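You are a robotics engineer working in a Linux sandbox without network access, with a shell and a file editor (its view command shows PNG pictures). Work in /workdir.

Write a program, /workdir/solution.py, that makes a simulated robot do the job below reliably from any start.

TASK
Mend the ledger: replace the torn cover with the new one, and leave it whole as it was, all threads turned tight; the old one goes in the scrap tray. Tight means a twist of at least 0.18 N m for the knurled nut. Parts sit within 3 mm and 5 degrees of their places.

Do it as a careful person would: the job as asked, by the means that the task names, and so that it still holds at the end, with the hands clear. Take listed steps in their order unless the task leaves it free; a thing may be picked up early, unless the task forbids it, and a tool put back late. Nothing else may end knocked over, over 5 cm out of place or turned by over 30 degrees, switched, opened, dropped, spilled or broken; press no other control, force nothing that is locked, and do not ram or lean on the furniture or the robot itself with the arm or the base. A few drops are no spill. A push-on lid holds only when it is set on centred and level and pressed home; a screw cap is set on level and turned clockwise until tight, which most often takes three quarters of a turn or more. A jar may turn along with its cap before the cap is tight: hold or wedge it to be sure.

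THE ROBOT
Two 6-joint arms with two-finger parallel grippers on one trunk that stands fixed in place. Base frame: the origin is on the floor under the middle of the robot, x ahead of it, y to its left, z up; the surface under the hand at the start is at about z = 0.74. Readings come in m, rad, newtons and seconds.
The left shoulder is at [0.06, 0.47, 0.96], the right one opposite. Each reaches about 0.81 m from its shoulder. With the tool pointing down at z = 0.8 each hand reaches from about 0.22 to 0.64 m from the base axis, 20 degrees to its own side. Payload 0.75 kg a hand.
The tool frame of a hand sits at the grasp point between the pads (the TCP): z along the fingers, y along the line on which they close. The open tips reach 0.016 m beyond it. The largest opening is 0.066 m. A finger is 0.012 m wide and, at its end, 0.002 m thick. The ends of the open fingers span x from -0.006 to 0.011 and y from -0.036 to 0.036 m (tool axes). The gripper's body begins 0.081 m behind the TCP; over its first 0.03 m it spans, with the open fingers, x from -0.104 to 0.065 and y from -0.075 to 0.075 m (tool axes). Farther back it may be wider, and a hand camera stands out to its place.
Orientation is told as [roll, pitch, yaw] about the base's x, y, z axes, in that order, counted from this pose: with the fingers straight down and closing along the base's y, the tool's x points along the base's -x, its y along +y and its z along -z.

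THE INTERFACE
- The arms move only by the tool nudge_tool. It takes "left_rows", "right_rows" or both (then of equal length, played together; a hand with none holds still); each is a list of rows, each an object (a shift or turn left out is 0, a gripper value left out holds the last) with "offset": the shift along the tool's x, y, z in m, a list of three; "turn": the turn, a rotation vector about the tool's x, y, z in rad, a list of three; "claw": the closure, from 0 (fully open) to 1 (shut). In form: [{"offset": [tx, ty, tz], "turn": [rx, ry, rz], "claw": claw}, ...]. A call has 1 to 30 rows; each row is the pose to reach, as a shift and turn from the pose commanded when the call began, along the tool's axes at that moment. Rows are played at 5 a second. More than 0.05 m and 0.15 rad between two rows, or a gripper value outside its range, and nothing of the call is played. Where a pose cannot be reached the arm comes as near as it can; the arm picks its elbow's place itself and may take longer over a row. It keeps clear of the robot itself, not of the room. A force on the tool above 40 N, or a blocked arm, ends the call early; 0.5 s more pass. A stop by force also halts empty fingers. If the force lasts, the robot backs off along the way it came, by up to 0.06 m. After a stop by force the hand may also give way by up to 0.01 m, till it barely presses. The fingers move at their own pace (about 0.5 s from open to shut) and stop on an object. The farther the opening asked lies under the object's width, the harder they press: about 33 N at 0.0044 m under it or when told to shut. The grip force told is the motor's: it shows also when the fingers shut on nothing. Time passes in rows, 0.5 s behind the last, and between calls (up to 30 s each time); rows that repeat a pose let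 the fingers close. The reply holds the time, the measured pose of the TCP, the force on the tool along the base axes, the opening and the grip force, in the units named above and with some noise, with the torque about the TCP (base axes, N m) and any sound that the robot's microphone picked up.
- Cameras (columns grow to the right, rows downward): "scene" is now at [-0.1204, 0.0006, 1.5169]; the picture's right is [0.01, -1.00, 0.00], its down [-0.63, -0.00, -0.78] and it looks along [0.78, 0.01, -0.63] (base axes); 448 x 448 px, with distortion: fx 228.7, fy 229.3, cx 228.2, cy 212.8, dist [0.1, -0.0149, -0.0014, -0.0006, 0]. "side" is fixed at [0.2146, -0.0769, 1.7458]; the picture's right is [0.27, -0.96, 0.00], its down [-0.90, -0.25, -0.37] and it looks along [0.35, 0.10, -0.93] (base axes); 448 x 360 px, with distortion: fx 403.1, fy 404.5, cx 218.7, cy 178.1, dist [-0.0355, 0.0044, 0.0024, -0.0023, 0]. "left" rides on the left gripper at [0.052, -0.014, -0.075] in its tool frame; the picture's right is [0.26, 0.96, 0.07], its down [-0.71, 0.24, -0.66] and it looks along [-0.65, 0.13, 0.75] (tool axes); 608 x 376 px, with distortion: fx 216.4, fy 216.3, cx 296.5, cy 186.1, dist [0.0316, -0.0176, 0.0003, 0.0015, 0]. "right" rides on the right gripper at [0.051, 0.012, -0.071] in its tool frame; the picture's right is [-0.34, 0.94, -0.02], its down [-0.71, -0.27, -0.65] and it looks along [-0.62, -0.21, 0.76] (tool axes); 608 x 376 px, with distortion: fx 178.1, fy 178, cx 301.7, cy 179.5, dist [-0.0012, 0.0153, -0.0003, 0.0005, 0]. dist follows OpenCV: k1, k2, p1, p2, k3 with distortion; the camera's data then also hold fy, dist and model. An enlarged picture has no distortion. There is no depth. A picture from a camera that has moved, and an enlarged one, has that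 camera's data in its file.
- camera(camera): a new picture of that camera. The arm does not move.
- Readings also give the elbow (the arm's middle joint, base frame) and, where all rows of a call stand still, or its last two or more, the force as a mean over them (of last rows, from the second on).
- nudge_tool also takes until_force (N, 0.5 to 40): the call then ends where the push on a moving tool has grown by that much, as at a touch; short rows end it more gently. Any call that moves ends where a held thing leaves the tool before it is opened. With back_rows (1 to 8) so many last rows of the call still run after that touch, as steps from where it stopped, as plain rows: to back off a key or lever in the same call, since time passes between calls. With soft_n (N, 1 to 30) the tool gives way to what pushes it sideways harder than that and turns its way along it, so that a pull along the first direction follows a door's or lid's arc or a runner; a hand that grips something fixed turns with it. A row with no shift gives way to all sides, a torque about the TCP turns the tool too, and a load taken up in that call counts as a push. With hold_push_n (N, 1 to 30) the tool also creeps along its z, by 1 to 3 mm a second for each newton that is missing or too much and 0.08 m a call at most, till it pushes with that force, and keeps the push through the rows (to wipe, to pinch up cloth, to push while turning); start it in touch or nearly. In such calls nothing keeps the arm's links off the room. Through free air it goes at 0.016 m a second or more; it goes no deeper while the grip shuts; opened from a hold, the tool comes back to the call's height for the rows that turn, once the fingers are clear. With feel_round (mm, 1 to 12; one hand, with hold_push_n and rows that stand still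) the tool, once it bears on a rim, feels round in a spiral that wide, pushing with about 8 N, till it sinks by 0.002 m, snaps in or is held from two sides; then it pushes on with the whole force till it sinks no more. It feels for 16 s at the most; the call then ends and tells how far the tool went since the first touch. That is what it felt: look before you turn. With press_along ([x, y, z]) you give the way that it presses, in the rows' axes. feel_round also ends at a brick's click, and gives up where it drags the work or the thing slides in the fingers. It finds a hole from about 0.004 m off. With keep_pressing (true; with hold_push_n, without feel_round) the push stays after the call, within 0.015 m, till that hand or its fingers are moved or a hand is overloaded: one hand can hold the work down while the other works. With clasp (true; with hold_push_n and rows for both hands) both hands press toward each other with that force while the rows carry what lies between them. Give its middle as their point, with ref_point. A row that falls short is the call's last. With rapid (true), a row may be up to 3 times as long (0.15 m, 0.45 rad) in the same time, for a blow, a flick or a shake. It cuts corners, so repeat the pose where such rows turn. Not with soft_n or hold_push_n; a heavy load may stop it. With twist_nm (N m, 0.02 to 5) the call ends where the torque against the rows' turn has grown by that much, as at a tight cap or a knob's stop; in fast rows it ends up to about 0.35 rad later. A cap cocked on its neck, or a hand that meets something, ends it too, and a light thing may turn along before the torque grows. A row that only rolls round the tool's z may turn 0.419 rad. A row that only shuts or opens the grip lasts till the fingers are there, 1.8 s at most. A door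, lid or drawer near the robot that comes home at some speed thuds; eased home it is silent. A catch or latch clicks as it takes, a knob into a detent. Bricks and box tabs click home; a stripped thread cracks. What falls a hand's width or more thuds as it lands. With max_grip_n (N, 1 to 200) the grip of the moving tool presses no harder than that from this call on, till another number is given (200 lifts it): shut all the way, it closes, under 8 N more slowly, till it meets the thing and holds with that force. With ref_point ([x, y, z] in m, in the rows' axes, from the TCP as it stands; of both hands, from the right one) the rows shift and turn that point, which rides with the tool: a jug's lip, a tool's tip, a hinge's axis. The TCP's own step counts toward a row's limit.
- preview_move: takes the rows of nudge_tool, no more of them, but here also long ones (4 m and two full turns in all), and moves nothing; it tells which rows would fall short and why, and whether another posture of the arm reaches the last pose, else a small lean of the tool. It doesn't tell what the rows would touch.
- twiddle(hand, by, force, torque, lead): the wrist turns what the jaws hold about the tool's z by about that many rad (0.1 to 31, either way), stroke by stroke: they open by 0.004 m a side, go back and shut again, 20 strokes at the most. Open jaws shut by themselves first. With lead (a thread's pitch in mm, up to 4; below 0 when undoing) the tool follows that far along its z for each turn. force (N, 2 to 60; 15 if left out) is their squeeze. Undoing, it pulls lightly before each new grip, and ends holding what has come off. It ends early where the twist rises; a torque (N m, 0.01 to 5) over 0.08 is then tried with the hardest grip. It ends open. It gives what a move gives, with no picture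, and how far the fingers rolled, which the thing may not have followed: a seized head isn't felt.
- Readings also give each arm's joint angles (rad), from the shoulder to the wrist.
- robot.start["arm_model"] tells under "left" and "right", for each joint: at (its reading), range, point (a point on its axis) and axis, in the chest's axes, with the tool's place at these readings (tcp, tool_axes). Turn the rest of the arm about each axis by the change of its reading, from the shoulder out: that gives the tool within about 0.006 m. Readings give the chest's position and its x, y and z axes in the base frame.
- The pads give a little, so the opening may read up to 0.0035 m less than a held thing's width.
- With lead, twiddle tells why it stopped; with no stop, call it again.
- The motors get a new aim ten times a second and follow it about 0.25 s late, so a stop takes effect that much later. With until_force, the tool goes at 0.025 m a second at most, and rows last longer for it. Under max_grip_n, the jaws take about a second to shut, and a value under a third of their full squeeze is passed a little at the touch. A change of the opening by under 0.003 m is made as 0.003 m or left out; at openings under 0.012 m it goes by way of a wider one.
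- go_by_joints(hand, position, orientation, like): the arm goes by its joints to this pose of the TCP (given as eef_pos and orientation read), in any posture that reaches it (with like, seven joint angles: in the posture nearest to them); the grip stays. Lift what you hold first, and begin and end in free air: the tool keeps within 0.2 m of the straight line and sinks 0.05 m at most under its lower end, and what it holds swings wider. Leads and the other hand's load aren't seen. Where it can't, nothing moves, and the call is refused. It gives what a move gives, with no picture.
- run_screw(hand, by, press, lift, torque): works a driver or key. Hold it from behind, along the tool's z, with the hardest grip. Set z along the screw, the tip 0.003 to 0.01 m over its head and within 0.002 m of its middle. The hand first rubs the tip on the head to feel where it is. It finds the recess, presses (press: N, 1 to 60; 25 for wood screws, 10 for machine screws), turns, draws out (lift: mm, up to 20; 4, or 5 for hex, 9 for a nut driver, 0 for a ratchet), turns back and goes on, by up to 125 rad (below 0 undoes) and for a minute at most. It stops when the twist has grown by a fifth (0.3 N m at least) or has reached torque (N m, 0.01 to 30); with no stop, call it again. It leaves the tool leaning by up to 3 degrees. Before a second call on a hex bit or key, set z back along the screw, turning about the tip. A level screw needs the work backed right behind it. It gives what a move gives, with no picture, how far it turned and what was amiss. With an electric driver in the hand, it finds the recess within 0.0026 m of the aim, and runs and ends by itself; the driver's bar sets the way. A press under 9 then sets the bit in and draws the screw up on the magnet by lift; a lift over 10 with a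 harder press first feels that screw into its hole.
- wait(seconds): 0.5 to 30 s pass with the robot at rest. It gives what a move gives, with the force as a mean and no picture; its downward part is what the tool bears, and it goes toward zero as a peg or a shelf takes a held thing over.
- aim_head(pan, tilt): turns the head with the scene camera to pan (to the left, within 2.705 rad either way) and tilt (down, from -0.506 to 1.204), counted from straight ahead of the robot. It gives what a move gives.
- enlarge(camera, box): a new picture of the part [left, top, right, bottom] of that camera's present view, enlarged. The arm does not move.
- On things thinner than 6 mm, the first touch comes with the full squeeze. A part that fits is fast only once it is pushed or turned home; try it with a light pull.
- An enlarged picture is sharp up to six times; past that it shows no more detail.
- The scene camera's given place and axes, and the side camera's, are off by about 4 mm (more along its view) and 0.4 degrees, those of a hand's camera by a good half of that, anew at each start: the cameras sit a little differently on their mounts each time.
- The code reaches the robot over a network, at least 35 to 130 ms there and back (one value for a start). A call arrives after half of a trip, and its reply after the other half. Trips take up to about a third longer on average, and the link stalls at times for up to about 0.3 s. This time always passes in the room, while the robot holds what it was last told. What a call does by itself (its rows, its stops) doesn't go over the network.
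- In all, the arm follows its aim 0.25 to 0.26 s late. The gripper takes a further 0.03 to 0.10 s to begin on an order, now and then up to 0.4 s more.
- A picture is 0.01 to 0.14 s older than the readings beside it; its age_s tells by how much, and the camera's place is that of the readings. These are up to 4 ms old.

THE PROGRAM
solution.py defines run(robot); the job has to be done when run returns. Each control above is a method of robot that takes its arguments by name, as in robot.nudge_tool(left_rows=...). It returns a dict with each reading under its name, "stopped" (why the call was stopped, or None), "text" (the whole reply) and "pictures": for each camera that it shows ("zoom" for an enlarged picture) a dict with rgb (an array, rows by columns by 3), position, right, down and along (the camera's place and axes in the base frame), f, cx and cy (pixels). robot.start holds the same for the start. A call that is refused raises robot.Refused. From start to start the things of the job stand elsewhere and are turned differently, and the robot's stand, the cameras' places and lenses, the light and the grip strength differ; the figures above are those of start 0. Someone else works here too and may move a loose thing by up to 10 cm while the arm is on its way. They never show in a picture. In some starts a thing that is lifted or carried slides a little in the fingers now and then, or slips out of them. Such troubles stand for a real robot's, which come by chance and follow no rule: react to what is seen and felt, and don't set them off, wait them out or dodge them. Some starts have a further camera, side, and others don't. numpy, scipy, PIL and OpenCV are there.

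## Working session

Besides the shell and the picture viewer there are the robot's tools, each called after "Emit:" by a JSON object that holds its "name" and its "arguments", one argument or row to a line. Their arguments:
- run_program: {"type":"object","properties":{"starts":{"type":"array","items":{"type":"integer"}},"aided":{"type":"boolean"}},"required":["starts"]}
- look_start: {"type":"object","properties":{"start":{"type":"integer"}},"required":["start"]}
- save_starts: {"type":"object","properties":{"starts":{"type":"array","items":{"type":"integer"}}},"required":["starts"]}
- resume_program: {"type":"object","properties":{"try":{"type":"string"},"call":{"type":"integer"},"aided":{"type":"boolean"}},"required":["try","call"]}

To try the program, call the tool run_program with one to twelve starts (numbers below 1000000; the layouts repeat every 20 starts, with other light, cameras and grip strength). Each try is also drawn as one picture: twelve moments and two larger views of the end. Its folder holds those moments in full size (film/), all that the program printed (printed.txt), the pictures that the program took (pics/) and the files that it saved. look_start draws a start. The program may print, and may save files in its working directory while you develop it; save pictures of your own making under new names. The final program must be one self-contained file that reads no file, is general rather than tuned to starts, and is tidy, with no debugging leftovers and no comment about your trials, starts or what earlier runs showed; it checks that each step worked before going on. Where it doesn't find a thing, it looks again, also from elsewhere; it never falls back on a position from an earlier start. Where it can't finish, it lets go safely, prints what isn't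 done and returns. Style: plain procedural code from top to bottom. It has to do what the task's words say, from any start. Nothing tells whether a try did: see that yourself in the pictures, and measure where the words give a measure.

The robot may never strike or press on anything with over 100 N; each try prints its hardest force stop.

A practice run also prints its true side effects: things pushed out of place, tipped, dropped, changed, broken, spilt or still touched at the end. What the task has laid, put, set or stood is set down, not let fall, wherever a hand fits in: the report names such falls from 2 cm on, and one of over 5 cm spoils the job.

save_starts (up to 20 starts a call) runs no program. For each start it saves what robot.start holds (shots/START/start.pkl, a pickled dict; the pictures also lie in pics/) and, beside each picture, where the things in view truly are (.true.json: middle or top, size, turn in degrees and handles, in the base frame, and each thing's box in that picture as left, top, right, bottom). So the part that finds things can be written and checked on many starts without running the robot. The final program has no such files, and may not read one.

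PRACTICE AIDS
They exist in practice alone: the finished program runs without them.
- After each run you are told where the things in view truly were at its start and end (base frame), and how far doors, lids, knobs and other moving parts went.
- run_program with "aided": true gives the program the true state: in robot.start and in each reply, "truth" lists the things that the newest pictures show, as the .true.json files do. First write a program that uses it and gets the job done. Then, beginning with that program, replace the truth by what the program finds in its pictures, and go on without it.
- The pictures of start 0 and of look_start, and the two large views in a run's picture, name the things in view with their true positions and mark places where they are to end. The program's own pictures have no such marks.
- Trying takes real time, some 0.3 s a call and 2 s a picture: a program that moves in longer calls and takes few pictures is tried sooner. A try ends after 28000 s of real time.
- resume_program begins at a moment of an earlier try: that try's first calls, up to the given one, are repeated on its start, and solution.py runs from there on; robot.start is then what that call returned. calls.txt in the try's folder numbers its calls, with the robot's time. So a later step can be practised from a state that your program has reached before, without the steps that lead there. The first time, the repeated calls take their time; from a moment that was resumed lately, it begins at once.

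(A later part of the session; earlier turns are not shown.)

View /workdir/pics/a.png

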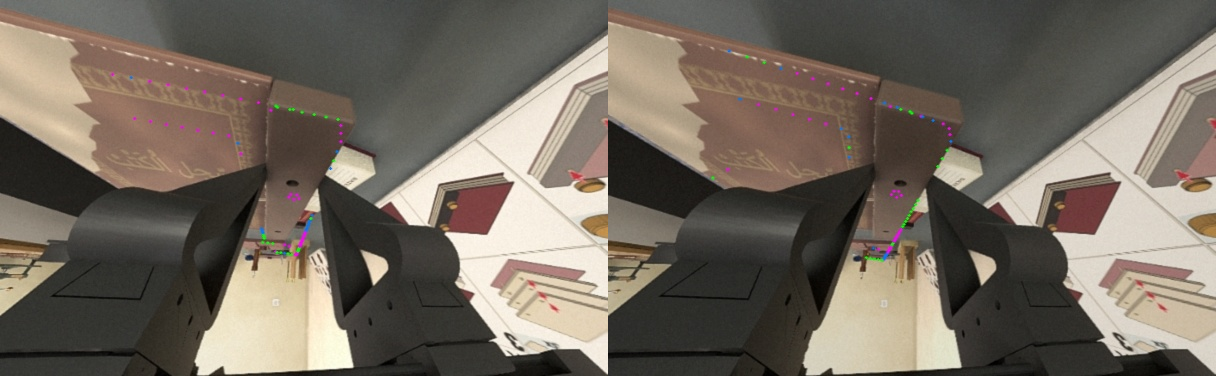

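```bash
cd /workdir/dev && wc -l src/*.py && cat src/a_geometry.py src/b_shapes.py
```

```text
   75 src/a_geometry.py
   69 src/b_shapes.py
  237 src/c_vision.py
  130 src/d_arm.py
  154 src/e_motion.py
  187 src/f_find.py
  149 src/g_calibrate.py
  138 src/h_handling.py
   94 src/i_room.py
  197 src/j_nuts.py
  121 src/jj_fallen.py
  227 src/k_covers.py
   78 src/l_job.py
 1856 total
"""Mend the ledger: swap its torn cover for the new one and screw it shut again.

Poses are 4 x 4 matrices in the base frame. The frame of a cover and of the
ledger lies under the middle of the spine, with x along the spine, y toward the
free edge of the board and z up.
"""
import cv2
import numpy as np
from scipy.linalg import expm
from scipy.optimize import least_squares
from scipy.spatial.transform import Rotation

UP = np.array([0.0, 0.0, 1.0])


# ---------------------------------------------------------------- geometry

def pose_of(shift=(0, 0, 0), turn=(0, 0, 0)):
    pose = np.eye(4)
    pose[:3, :3] = cv2.Rodrigues(np.array(turn, float))[0]
    pose[:3, 3] = shift
    return pose


def at(x=0.0, y=0.0, z=0.0):
    return pose_of((x, y, z))


def about(x=0.0, y=0.0, z=0.0):
    return pose_of(turn=(x, y, z))


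def inv(pose):
    return np.linalg.inv(pose)


def norm(vectors):
    return np.linalg.norm(vectors, axis=-1)


def unit(vectors):
    return vectors / (norm(vectors)[..., None] + 1e-12)


def carry(pose, points):
    return np.asarray(points) @ pose[:3, :3].T + pose[:3, 3]


def turn_of(pose):
    return Rotation.from_matrix(pose[:3, :3]).as_rotvec()


def yaw_of(pose):
    return np.arctan2(pose[1, 0], pose[0, 0])


def tilt_of(pose):
    return np.arccos(np.clip(pose[2, 2], -1, 1))


def wrap(angle):
    return (angle + np.pi) % (2 * np.pi) - np.pi


def level(pose):
    return at(*pose[:3, 3]) @ about(z=yaw_of(pose))


def between(first, last, share):
    step = inv(first) @ last
    return first @ pose_of(share * step[:3, 3], share * turn_of(step))


DOWN = about(y=np.pi)


# ---------------------------------------------------------------- the things

POST_X = (-0.062, 0.062)
BLOCK_TOP = 0.031
SPINE_TOP = 0.016
NUT_TOP = 0.0145
NUT_MIDDLE = np.array([0.0, 0.0, 0.0062])
THREAD_START = 0.0055
POST_TIP = 0.0095
TRAY_RIM = 0.0375
COVER_MIDDLE = (0.0, 0.064, 0.0)

GREY = (140, 140, 140)
BRASS = (205, 160, 45)
RED = (125, 35, 42)
BROWN = (138, 102, 76)
CREAM = (190, 172, 135)


def block(x0, x1, y0, y1, z0, z1):
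    return np.array([(x, y, z) for x in (x0, x1) for y in (y0, y1) for z in (z0, z1)])


def drum(radius, z0, z1):
    angles = np.arange(32) * np.pi / 16
    return np.array([(radius * np.cos(a), radius * np.sin(a), z) for a in angles for z in (z0, z1)])


def cover_shape(board, border, label, spine, patches):
    top = 0.004
    parts = [(block(-0.1125, 0.1125, 0.0, 0.144, 0, top), board, 1),
             (block(-0.102, 0.102, 0.026, 0.134, top, top), border, 0),
             (block(-0.0931, 0.0932, 0.0351, 0.125, top, top), board, 0.5),
             (block(-0.0598, -0.0392, 0.0426, 0.1175, top, top), label, 1)]
    parts += [(np.array([(x, y, top) for x, y in patch]), label, 0) for patch in patches]
    parts += [(block(-0.1121, 0.1121, -0.016, 0.016, 0, SPINE_TOP), spine, 1),
              (block(-0.1121, 0.1121, 0.016, 0.0165, top, SPINE_TOP), spine, 0)]
    parts += [(drum(0.0036, SPINE_TOP, SPINE_TOP) + (x, 0, 0), (22, 18, 18), 1) for x in POST_X]
    return parts


# A shape is a list of convex parts from the bottom up: corners, colour, weight of its outline.
SHAPES = {
    "tray": [(block(-0.14, 0.14, -0.112, 0.112, 0, TRAY_RIM), (108, 108, 109), 0.1),
             (block(-0.14, 0.14, -0.112, 0.112, TRAY_RIM, TRAY_RIM), GREY, 0.5),
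             (block(-0.137, 0.137, -0.109, 0.109, TRAY_RIM, TRAY_RIM), (108, 108, 109), 1)],
    "new": cover_shape(RED, (175, 100, 62), (228, 222, 210), (62, 54, 54), []),
    "torn": cover_shape(BROWN, (148, 120, 80), CREAM, (114, 95, 82),
                        [[(0.1125, 0.144), (0.1125, 0.075), (0.01, 0.144)],
                         [(-0.1125, 0.144), (-0.1125, 0.108), (-0.07, 0.144)]]),
    "ledger": [(block(-0.1125, 0.1125, -0.016, 0.144, 0, 0.004), (95, 35, 45), 0.5),
               (block(-0.109, 0.109, -0.0157, 0.139, 0.004, BLOCK_TOP), (185, 175, 158), 0.5)],
}
for index in (0, 1):
    for kind, foot in (("tip", 0.0), ("post", -SPINE_TOP)):
        SHAPES[f"{kind}{index}"] = [(np.vstack([drum(0.003, foot, 0.0075), drum(0.00185, 0, POST_TIP)]), BRASS, 0.4)]
    SHAPES[f"nut{index}"] = [(np.vstack([drum(0.0133, 0.0005, 0.0118), drum(0.0113, 0, NUT_TOP)]), BRASS, 0.4)]

# Things hide each other in the order of their heights with this added.
LAYER = {"tray": -0.1, "ledger": 0.018, "torn": 0.008, "nut0": 0.003, "nut1": 0.003}

place = {}
size = {name: np.ones(3) for name in SHAPES}

LABELS = {"tray": "scrap tray", "new": "new cover", "torn": "torn cover", "ledger": "ledger",
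          "post0": "first post", "post1": "second post", "tip0": "first post's tip", "tip1": "second post's tip",
          "nut0": "first nut", "nut1": "second nut"}
```

```bash
cd /workdir/dev && cat src/c_vision.py
```

```text
# ---------------------------------------------------------------- seeing

def tone(colour):
    return np.log(np.asarray(colour, np.float32) + 15)


def view_of(picture):
    """A picture with its lens and the camera's pose as they are told."""
    pose = np.eye(4)
    pose[:3] = np.transpose([picture[key] for key in ("right", "down", "along", "position")])
    return {"tone": tone(picture["rgb"]), "pose": pose, "dist": picture.get("dist", [0] * 5),
            "focal": np.array([picture["f"], picture.get("fy", picture["f"])]),
            "middle": np.array([picture["cx"], picture["cy"]]),
            "clear": np.pad(np.ones(np.subtract(picture["rgb"].shape[:2], 6), np.float32), 3)}


def pixels(view, points, pose=None):
    local = carry(inv(view["pose"] if pose is None else pose), points)
    depth = np.maximum(local[..., 2], 0.35 * np.hypot(local[..., 0], local[..., 1]))
    x, y = local[..., 0] / depth, local[..., 1] / depth
    k1, k2, p1, p2, k3 = view["dist"]
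    r = np.minimum(x * x + y * y, 3.0)
    swell = 1 + r * (k1 + r * (k2 + r * k3))
    bent = np.stack([x * swell + 2 * p1 * x * y + p2 * (r + 2 * x * x),
                     y * swell + 2 * p2 * x * y + p1 * (r + 2 * y * y)], -1)
    return bent * view["focal"] + view["middle"]


def sample(image, spots):
    spots = spots.astype(np.float32)
    return cv2.remap(image, spots[..., 0], spots[..., 1], cv2.INTER_LINEAR)


def shadow(points, eye, height):
    """Where the sight lines through the points meet a level plane."""
    drop = np.maximum(eye[2] - points[..., 2:], 0.002)
    return eye[:2] + (points[..., :2] - eye[:2]) * (eye[2] - height) / drop


def outlines(places, eye):
    """The outline of each part as the eye sees it, in the order in which they cover each other."""
    found = []
    for name in sorted(places, key=lambda n: places[n][2, 3] + LAYER.get(n, 0)):
        for corners, colour, weight in SHAPES[name]:
            corners = carry(places[name], corners * size[name])
            hull = cv2.convexHull(shadow(corners, eye, eye[2] - 1).astype(np.float32), returnPoints=False)
            found.append((name, corners[hull[:, 0]], tone(colour), weight))
    return found


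def expected_edges(view, names, places):
    """Points on the visible outlines of the named things, with the change of colour across each."""
    eye = view["pose"][:3, 3]
    parts = outlines(places, eye)
    rows = []
    for number, (name, ring, _, weight) in enumerate(parts):
        if name in names and weight:
            steps = np.roll(ring, -1, 0) - ring
            lengths = np.r_[0, np.cumsum(norm(steps))]
            gap = max(7 * norm(ring.mean(0) - eye) / view["focal"][0], lengths[-1] / 160)
            marks = np.arange(gap / 2, lengths[-1], gap)
            side = np.searchsorted(lengths, marks) - 1
            along = unit(steps)[side]
            rows.append(np.c_[ring[side] + along * (marks - lengths[side])[:, None], along,
                              np.tile([number, weight, gap], (len(marks), 1))])
    rows = np.vstack(rows)
    points, along, owner = rows[:, :3], rows[:, 3:6], rows[:, 6].astype(int)
    outward = unit(np.cross(points - eye, along))
    pixel = norm(points - eye)[:, None] / view["focal"][0]
    rays = np.array([points + step * pixel * outward for step in (-0.3, 2, -3.5)]) - eye
    seen = np.full(rays.shape[:2], -1)
    for number, (_, ring, _, _) in enumerate(parts):
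        walls = np.cross(ring - eye, np.roll(ring, -1, 0) - ring)
        seen[(rays @ walls.T <= 0).all(-1)] = number
    colours = np.array([part[2] for part in parts] + [tone(GREY)])
    change = colours[seen[1]] - colours[owner]
    shiny = (colours[owner] == tone(BRASS)).all(1)
    change[shiny] -= change[shiny].mean(1, keepdims=True)
    spots = pixels(view, points)
    spacing = (pixels(view, points + 0.01 * rows[:, 8:] * along) - spots) / 0.01
    things = np.array([part[0] for part in parts])
    sliver = (seen[2] > owner) & ~np.isin(things[seen[2]], list(names))
    keep = ((seen[0] == owner) & (seen[1] < owner) & ~sliver & (norm(change) > 0.12)
            & (unit(points - eye) @ view["pose"][:3, 2] > 0.55) & (sample(view["clear"], spots[None])[0] > 0.99))
    edges = {"point": points, "along": along, "change": change, "pixel": pixel[:, 0], "name": things[owner],
             "normal": unit(spacing)[:, ::-1] * (-1, 1), "weight": rows[:, 7] * np.minimum(norm(spacing) / 5, 1)}
    return {key: value[keep] for key, value in edges.items()}


def freedom(pose, shifts=(0, 0, 0), turns=(0, 0, 0), stretches=()):
    """The ways in which a thing may be off, along the axes of the pose, each at its likely extent."""
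    ways = [np.diag([*stretch, 0.0]) for stretch in stretches]
    for axis, shift, turn in zip(np.eye(3), shifts, turns):
        sliding, turning = np.zeros((2, 4, 4))
        sliding[:3, 3] = shift * axis
        turning[:3, :3] = turn * np.cross(np.eye(3), axis)
        ways += [way for way in (sliding, turning) if way.any()]
    return [pose @ way @ inv(pose) for way in ways]


def moved(places, names, ways, amounts):
    motion = expm(np.tensordot(amounts, ways, 1))
    return {name: motion @ pose if name in names else pose for name, pose in places.items()}


def narrow_down(score, sway, spread):
    """Search by ever tighter random trials; score is told how many pixels the trials still scatter."""
    chance = np.random.default_rng(0)
    best = np.zeros(len(spread))
    for count in (1500, 800, 600, 400, 400, 300, 300, 300, 300, 300):
        scatter = np.sqrt((sway @ spread * sway).sum(1).mean())
        if scatter < 0.8:
            break
        trials = chance.multivariate_normal(best, spread, count)
        elite = trials[np.argsort(-score(trials, scatter))[:25]]
        best, spread = elite[:6].mean(0), np.cov(elite.T) + 0.12 * spread
    return best


def sway_of(view, edges, ways):
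    """How many pixels each way moves each edge point across its edge."""
    points = edges["point"]
    return np.transpose([((pixels(view, points + 0.01 * carry(way, points)) - pixels(view, points))
                          * edges["normal"]).sum(1) / 0.01 for way in ways])


def likeness(change, wanted):
    return 2 * (change * wanted).sum(-1) / (norm(change) ** 2 + norm(wanted) ** 2 + 0.02)


def fit_colours(view, edges, ways):
    """The coarse stage: bring the right colours to the two sides of each edge."""
    edges = {key: value[::1 + len(value) // 130] for key, value in edges.items()}
    pixel = np.median(edges["pixel"])

    def score(trials, scatter):
        reach = max(min(0.7 * scatter, 0.008 / pixel), 2)
        motions = np.tensordot(trials, ways, 1)
        motions = np.eye(4) + motions + motions @ motions / 2
        spots = pixels(view, edges["point"] @ motions[:, :3, :3].transpose(0, 2, 1) + motions[:, None, :3, 3])
        outside, inside = spots + reach * edges["normal"], spots - reach * edges["normal"]
        image = cv2.GaussianBlur(view["tone"], (0, 0), 0.4 * reach)
        alike = likeness(sample(image, outside) - sample(image, inside), edges["change"])
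        clear = sample(view["clear"], outside) * sample(view["clear"], inside)
        return (alike * clear + 0.2 * (1 - clear)).mean(1) - 0.003 * norm(trials) ** 2

    return narrow_down(score, sway_of(view, edges, ways), np.eye(len(ways)))


def edge_strength(view, edges, span):
    """How sharply the colour changes the expected way, by half pixels across each edge."""
    offsets = np.arange(-span - 0.75, span + 0.8, 0.5)
    normal = edges["normal"][:, None]
    lines = pixels(view, edges["point"])[:, None] + normal * offsets[:, None]
    profile = np.exp([sample(view["tone"], lines + k * normal[..., ::-1] * (1, -1)) for k in range(-2, 3)]).mean(0)
    profile /= cv2.blur(profile, (17, 1))
    slope = ((profile[:, 3:] - profile[:, :-3]) * unit(edges["change"])[:, None]).sum(-1)
    return slope / (0.02 + 0.1 * norm(edges["change"])[:, None])


def fit_lines(view, edges, ways):
    """The middle stage: lay as many edge points as possible on sharp edges nearby."""
    span = 20
    strength = np.maximum(edge_strength(view, edges, span), 0).astype(np.float32)
    strength = strength ** 2 / (strength ** 2 + 4)
    sway = sway_of(view, edges, ways)
    weights = np.sqrt(edges["weight"])

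    def score(trials, scatter):
        width = 1 + 2 * int(0.7 * scatter)
        wide = cv2.blur(cv2.dilate(strength, np.ones((1, width))), (width, 1))
        columns = np.clip(np.rint(2 * (trials @ sway.T + span)), 0, 4 * span).astype(int)
        return wide[np.arange(len(sway)), columns] @ weights / weights.sum() - 0.002 * norm(trials) ** 2

    return narrow_down(score, sway, inv(np.eye(len(ways)) + sway.T @ sway / len(sway) / 3 ** 2))


def match_edges(view, edges, span):
    """For each edge point, how many pixels off the picture's edge lies, and whether there is one."""
    strength = edge_strength(view, edges, span + 0.5)
    offsets = np.arange(-span, span + 0.1, 0.5)
    before, peak, after = strength[:, :-2], strength[:, 1:-1], strength[:, 2:]
    merit = peak * (peak > 1) * (peak >= before) * (peak > after) * np.exp(-(offsets / span) ** 2)
    pick = np.arange(len(peak)), merit.argmax(1)
    bend = np.minimum(before[pick] + after[pick] - 2 * peak[pick], -1e-6)
    found = merit[pick] > 0
    return np.where(found, offsets[pick[1]] + 0.25 * (before[pick] - after[pick]) / bend, span), found


def edge_noise(edges):
    return np.hypot(0.45, 0.00015 / edges["pixel"])


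def fit(views, names, ways, places):
    """Move the named things together till their outlines lie on those in the pictures.

    Returns the new places, the share of the expected edge points that were found, and their number.
    Half of the share goes by the direction in which the edges match worst.
    """
    amounts = np.zeros(len(ways))
    for stage in (fit_colours, fit_lines):
        edges = expected_edges(views[0], names, moved(places, names, ways, amounts))
        if len(edges["point"]) < 6:
            return places, 0.0, 0
        amounts += stage(views[0], edges, ways)
    for span in (4, 3, 3):
        rows = []
        for view in views:
            edges = expected_edges(view, names, moved(places, names, ways, amounts))
            if len(edges["point"]):
                gaps, found = match_edges(view, edges, span)
                rows.append(np.c_[np.c_[sway_of(view, edges, ways), gaps] / edge_noise(edges)[:, None],
                                  found, edges["weight"], edges["along"][:, :2]])
        if not rows:
            return places, 0.0, 0
        rows = np.vstack(rows)
        sway, (gaps, found, weights), along = rows[:, :-5], rows[:, -5:-2].T, rows[:, -2:]
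        step = np.zeros(len(ways))
        for width in (span, 0.7 * span, 2, 2):
            trust = sway.T * 0.3 * found * weights / (1 + ((gaps - sway @ step) / width) ** 2) ** 2
            step = np.linalg.solve(trust @ sway + np.eye(len(ways)), trust @ gaps - amounts)
        amounts += step
    matched = found * np.clip(1.5 - abs(gaps - sway @ step) / 3, 0, 1)
    share = np.average(matched, weights=weights)
    extent = np.eye(2) + along.T * weights @ along
    weakest = np.linalg.eigvals(inv(extent) @ (share * np.eye(2) + along.T * weights * matched @ along)).real.min()
    return moved(places, names, ways, amounts), (share + weakest) / 2, weights.sum()


def accept(places):
    """Take over fitted places; a stretch in them goes into the thing's size."""
    for name, pose in places.items():
        stretch = norm(pose[:3, :3].T)
        size[name] = size[name] * stretch
        place[name] = pose_of(pose[:3, 3], turn_of(pose[:3, :3] / stretch))
```

```bash
cd /workdir/dev && cat src/k_covers.py src/l_job.py
```

```text
# ---------------------------------------------------------------- the covers

PITCHES = (0.0, 0.15, 0.3, 0.5)
NUT_REACH = 0.555


def spine_grasp(hand, cover, back, pitch):
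    """A hand's pose across a cover's spine, shifted and leaning back toward the end nearer to its shoulder."""
    turn = np.pi * (cover[:2, 0] @ (cover[:2, 3] - SHOULDER[hand][:2]) < 0)
    height = 0.005 + 0.016 * np.cos(pitch) + 0.009 * np.sin(pitch)
    return cover @ about(z=turn) @ at(-back, 0, height) @ about(y=-pitch) @ DOWN


def least_pitch(hand, name, *poses):
    """The least lean at which a hand reaches the middle of a cover's spine in all these poses."""
    for pitch in PITCHES:
        if all(overreach(hand, raised(spine_grasp(hand, pose, 0, pitch))) < 0 for pose in poses):
            return pitch
    raise Trouble(f"the {LABELS[name]} is out of reach")


def easy_grasp(name):
    """The right hand's plainest grasp on a loose cover that is in reach and has room beside the ledger, or None."""
    grasps = [(back, pitch) for back in (0.0, 0.025, -0.025) for pitch in PITCHES]
    for grasp in sorted(grasps, key=lambda grasp: abs(grasp[0]) + 0.2 * grasp[1]):
        pose = spine_grasp("right", place[name], *grasp)
        if gap_to("ledger", place["ledger"], pose[:3, 3]) > FINGER_ROOM and overreach("right", raised(pose)) < 0:
            return grasp
    return None


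def take_cover(robot, hand, name, back, pitch, **doubts):
    set_opening(robot, hand, SPINE_OPENING)
    move_over(robot, hand, spine_grasp(hand, place[name], back, pitch) @ at(z=-0.07))
    look(robot, hand, book if name in book else [name], **doubts)
    pose = spine_grasp(hand, place[name], back, pitch)
    seen = place[name]
    glide(robot, hand, pose @ at(z=-0.03), pose @ at(z=-0.002), pace=0.008)
    settle(robot, hand, pose, 0.0015)
    grip(robot, hand, name)
    held[hand] = (name, inv(hand_pose(hand)) @ seen)


def see_cover_held(robot, hand):
    """See how a cover lies in the fingers."""
    name = held[hand][0]
    view = steady_view(robot, hand)
    for wider, needed in ((1, 0.45), (3, 0.52)):
        ways = freedom(hand_pose(hand) @ at(z=0.01), (0.003, 0.001, 0.002), (0.02, 0.04, 0.02))
        places, share, _ = fit([view], [name], np.multiply(ways, wider), place)
        if share > needed:
            accept(places)
            note_grip(hand, name)
            return
    raise Trouble(f"the {LABELS[name]} has shifted in the fingers")


def tipped(pose, angle):
    """The pose of a cover or of the ledger with its spine raised about the free edge."""
    width = 0.144 * size["ledger"][1]
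    return pose @ at(y=width) @ about(x=-angle) @ at(y=-width)


def shift_ledger(robot, goal):
    """Drag the ledger to a pose by its cover's spine, which is eased off the table if both nuts hold it."""
    cover, ease = book[1], 0.06 * (book[2:] == ["nut0", "nut1"])
    take_cover(robot, "right", cover, 0, least_pitch("right", "ledger", place[cover], goal @ on_ledger(cover)))
    first, last, down = (holding_at("right", pose @ on_ledger(cover)) for pose in
                         (tipped(on_table(place["ledger"]), ease), tipped(goal, ease), tipped(goal, ease / 6)))
    del held["right"]
    glide(robot, "right", first, pace=0.003, push=100 * ease * UP)
    glide(robot, "right", last, pace=0.004, push=100 * ease * UP + 2 * unit(last[:3, 3] - first[:3, 3]))
    glide(robot, "right", down, pace=0.003)
    let_go(robot, "right", SPINE_OPENING)


def draw_near(robot, nut):
    """Drag the ledger back if a nut's post has got beyond the right hand's reach; tells whether it had."""
    if reach_of("right", (place["ledger"] @ on_ledger(nut))[:3, 3]) < NUT_REACH + 0.012:
        return False
    others = [(name, pose, 0.005) for name, pose in place.items() if name not in book]
    shift_ledger(robot, free_pose("right", "ledger", others, NUT_REACH - 0.013))
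    return True


def slide_new_cover(robot, grasp, kept_free):
    """Tip the new cover, so that what lies on it slides off, and draw it along the table to a free place."""
    goal = free_pose("right", "new", neighbours("new") + [("ledger", pose, 0.025) for pose in kept_free], 0.54)
    take_cover(robot, "right", "new", *grasp)
    start = on_table(place["new"])
    path = [tipped(start, 0.2), tipped(between(start, goal, 0.3), 0.34), tipped(goal, 0.34), tipped(goal, 0.07)]
    glide(robot, "right", *(holding_at("right", at(z=-0.003) @ pose) for pose in path), pace=0.008)
    touch_down(robot, "right", holding_at("right", goal))
    let_go(robot, "right", SPINE_OPENING)


def make_room(robot):
    """Get the new cover clear of the ledger, and both within the right hand's reach."""
    take_stock(robot)
    map_room()
    tray = ("tray", place["tray"], 0.005)
    far = max(reach_of("right", place[nut][:3, 3]) for nut in book[2:]) > NUT_REACH
    goal = free_pose("right", "ledger", [tray], NUT_REACH - 0.013) if far else place["ledger"]
    body = footprint("new", place["new"])
    gaps = [gap_to("ledger", pose, body).min() for pose in (place["ledger"], goal)]
    grasp = easy_grasp("new")
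    if grasp is None:
        fingers = ("tip0", place["new"], FINGER_ROOM + 0.002)
        shift_ledger(robot, free_pose("right", "ledger", [tray, fingers], 0.65))
    elif min(gaps) < 0.003 or grasp != (0, 0):
        beyond = [place["ledger"] @ at(x, 0.16) for x in (-0.2, 0, 0.2) if gaps[0] < 0]
        slide_new_cover(robot, grasp, [goal] + beyond)
    elif far:
        shift_ledger(robot, goal)
    else:
        return True
    return False


def lift_cover(robot, hand, name, back, pitch):
    """Take a cover however it lies, lift it straight up and level it."""
    take_cover(robot, hand, name, back, pitch, rise=0.004, lean=0.02)
    glide(robot, hand, at(z=0.04) @ hand_pose(hand), pace=0.005)
    see_cover_held(robot, hand)
    glide(robot, hand, holding_at(hand, at(z=0.085) @ on_table(place[name])), pace=0.008)
    see_cover_held(robot, hand)


def hand_over(robot):
    """Pass the torn cover from the right hand to the left."""
    way = np.sign(-held["right"][1][0, 0])
    meeting = at(0.48, 0, table["height"] + 0.09) @ about(z=way * np.pi / 2)
    move_over(robot, "right", holding_at("right", meeting))
    see_cover_held(robot, "right")
    take_cover(robot, "left", "torn", 0.075, 0.5, rise=0.004, lean=0.02)
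    let_go(robot, "right", SPINE_OPENING)
    glide(robot, "right", hand_pose("right") @ at(z=-0.07))
    park(robot, "right")


def lay_in_tray(robot):
    """Lay the torn cover from the left hand on the tray's floor, with room for a finger beside the spine."""
    see_cover_held(robot, "left")
    tray = place["tray"]
    turn = about(z=np.pi * (held["left"][1][0, 0] * tray[:3, 0] @ (tray[:3, 3] - SHOULDER["left"]) > 0))
    spare = 0.218 * size["tray"][1] - 0.16 * size["torn"][1]
    inside = turn @ at(0, np.clip(0.036 - spare / 2, 0, spare / 2 - 0.007) - 0.064 * size["torn"][1], 0.004)
    move_over(robot, "left", holding_at("left", tray @ inside @ at(0.03, 0.11, 0.08)))
    look(robot, "left", ["tray"])
    see_cover_held(robot, "left")
    pose = holding_at("left", place["tray"] @ inside)
    glide(robot, "left", at(z=0.075) @ pose, at(z=0.045) @ pose, pace=0.012)
    touch_down(robot, "left", pose)
    let_go(robot, "left", opening("left") + 0.007)


def scrap_torn_cover(robot):
    """Take the torn cover off and lay it in the tray."""
    if "torn" in book:
        book[:] = ["ledger", "post0", "post1"]
        place.update(post0=place.pop("tip0"), post1=place.pop("tip1"))
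    overview(robot)
    find_tray(robot)
    if not held:
        find_cover(robot, "torn")
        corners = footprint("torn", place["torn"])
        if gap_to("tray", place["tray"], corners).max() < 0.008 and corners[:, 2].max() < table["height"] + 0.025:
            return True
        if overreach("right", raised(spine_grasp("right", place["torn"], 0.06, 0.5))) < 0:
            lift_cover(robot, "right", "torn", 0.06, 0.5)
        else:
            lift_cover(robot, "left", "torn", 0.04, least_pitch("left", "torn", place["torn"]))
    if "right" in held:
        hand_over(robot)
    lay_in_tray(robot)
    return False


def see_post(robot, post):
    move_over(robot, "right", facing("right", place[post][:3, 3] + 0.06 * UP))
    see_brass(robot, post, 0.005)
    return place[post][:3, 3]


def lower_new_cover(robot):
    """Lower the new cover over the two posts."""
    set_opening(robot, "right", FULL_OPENING)
    first, last = (see_post(robot, post) for post in ("post0", "post1"))
    bed = at(*(first + last) / 2 - SPINE_TOP * size["new"][0] * UP) @ about(z=np.arctan2(*(last - first)[1::-1]))
    place.update(ledger=bed @ inv(on_ledger("new")), post0=at(*first))
    take_cover(robot, "right", "new", 0, least_pitch("right", "new", place["new"], bed))
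    for _ in range(4):
        move_over(robot, "right", holding_at("right", bed @ at(-0.04, 0.038, 0.045)))
        before = place["post0"][:3, 3]
        see_cover_held(robot, "right")
        see_brass(robot, "post0")
        bed = at(*place["post0"][:3, 3] - before) @ bed
        seat = holding_at("right", bed)
        glide(robot, "right", at(z=0.04) @ seat, at(z=0.033) @ seat, pace=0.008)
        settle(robot, "right", at(z=0.031) @ seat)
        circle_down(robot, seat, 0.027, 0.0225, 0.003, 0.012)
        creep(robot, "right", at(z=-0.008) @ hand_pose("right"))
        if miss_of("right", seat)[2] > -0.018:
            break
    else:
        raise Trouble("the new cover doesn't go over the posts")
    touch_down(robot, "right", at(*-miss_of("right", seat)[:2]) @ seat)
    if miss_of("right", seat)[2] < -0.003:
        raise Trouble("the new cover sticks on the posts")
    let_go(robot, "right", SPINE_OPENING)


def fit_new_cover(robot):
    """Put the new cover on the ledger; if it lies on something, lay it on the table first."""
    overview(robot)
    if not find_cover(robot, "new"):
        lift_cover(robot, "right", "new", 0, least_pitch("right", "new", place["new"]))
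        lay_aside(robot, "right")
        return False
    find_ledger(robot)
    lower_new_cover(robot)
    book[:] = ["ledger", "new", "tip0", "tip1"]
    del place["post0"], place["post1"]
    place.update({name: on_table(place["new"]) @ on_ledger(name) for name in book})
    return True


# ---------------------------------------------------------------- the job

def take_stock(robot):
    """See afresh where the ledger, the tray and the parts that wait on the table are."""
    overview(robot)
    find_ledger(robot)
    find_tray(robot)
    if "new" not in book:
        find(robot, {"new": at()}, book, rise=0.001, lean=0)
        if gap_to("ledger", place["ledger"], footprint("new", place["new"])).min() < -0.004:
            place.update({name: tipped(place["ledger"], 0.024) @ on_ledger(name) for name in book})
    for name in ("nut0", "nut1"):
        if name not in book:
            find_nut(name)


def put_ledger_back(robot):
    """Return the ledger to where it lay, if the work has taken it away from there."""
    take_stock(robot)
    off = inv(table["home"] @ at(*COVER_MIDDLE)) @ place["ledger"] @ at(*COVER_MIDDLE)
    if norm(off[:2, 3]) < 0.025 and abs(yaw_of(off)) < 0.25:
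        return True
    shift_ledger(robot, table["home"])
    return False


# Each step looks first, acts if need be, and tells whether its part of the job is done.
STEPS = [("finding the ledger and the new cover", ready_right), ("finding the scrap tray", ready_left),
         ("making room", make_room),
         ("taking the first nut off", take_nut_off, "nut0"), ("taking the second nut off", take_nut_off, "nut1"),
         ("scrapping the torn cover", scrap_torn_cover), ("fitting the new cover", fit_new_cover),
         ("screwing the first nut tight", put_nut_on, "nut0"), ("screwing the second nut tight", put_nut_on, "nut1"),
         ("putting the ledger back in its place", put_ledger_back)]


def regain(robot, keep=None):
    """After a mishap, lay down what is still held, except for one thing, and draw the empty hands back."""
    for hand in SHOULDER:
        if hand in held and has_grip(hand, held[hand][0]):
            withdraw(robot, hand)
            travel(robot, hand, hand_pose(hand))
            if held[hand][0] == keep:
                continue
            lay_aside(robot, hand)
        let_go(robot, hand, SPINE_OPENING)
        if hand_pose(hand)[2, 3] < table["height"] + 0.15:
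            glide(robot, hand, hand_pose(hand) @ at(z=-0.04), pace=0.01)
    return True


def attempt(robot, step, *arguments):
    try:
        return step(robot, *arguments)
    except (Trouble, robot.Refused) as trouble:
        print(f"Setback: {trouble}")
        return None


def run(robot):
    readings.update(robot.start)
    command.update({hand: read_pose(hand) for hand in SHOULDER})
    for number, (_, step, *arguments) in enumerate(STEPS):
        for _ in range(12):
            done = attempt(robot, step, *arguments)
            if done:
                break
            if done is None:
                in_doubt.update(arguments)
                if not attempt(robot, regain, "torn"):
                    attempt(robot, regain, "torn")
        else:
            print("Not done: " + ", ".join(label for label, *_ in STEPS[number:]))
            break
    attempt(robot, regain)
    held.clear()
    attempt(robot, regain)
```

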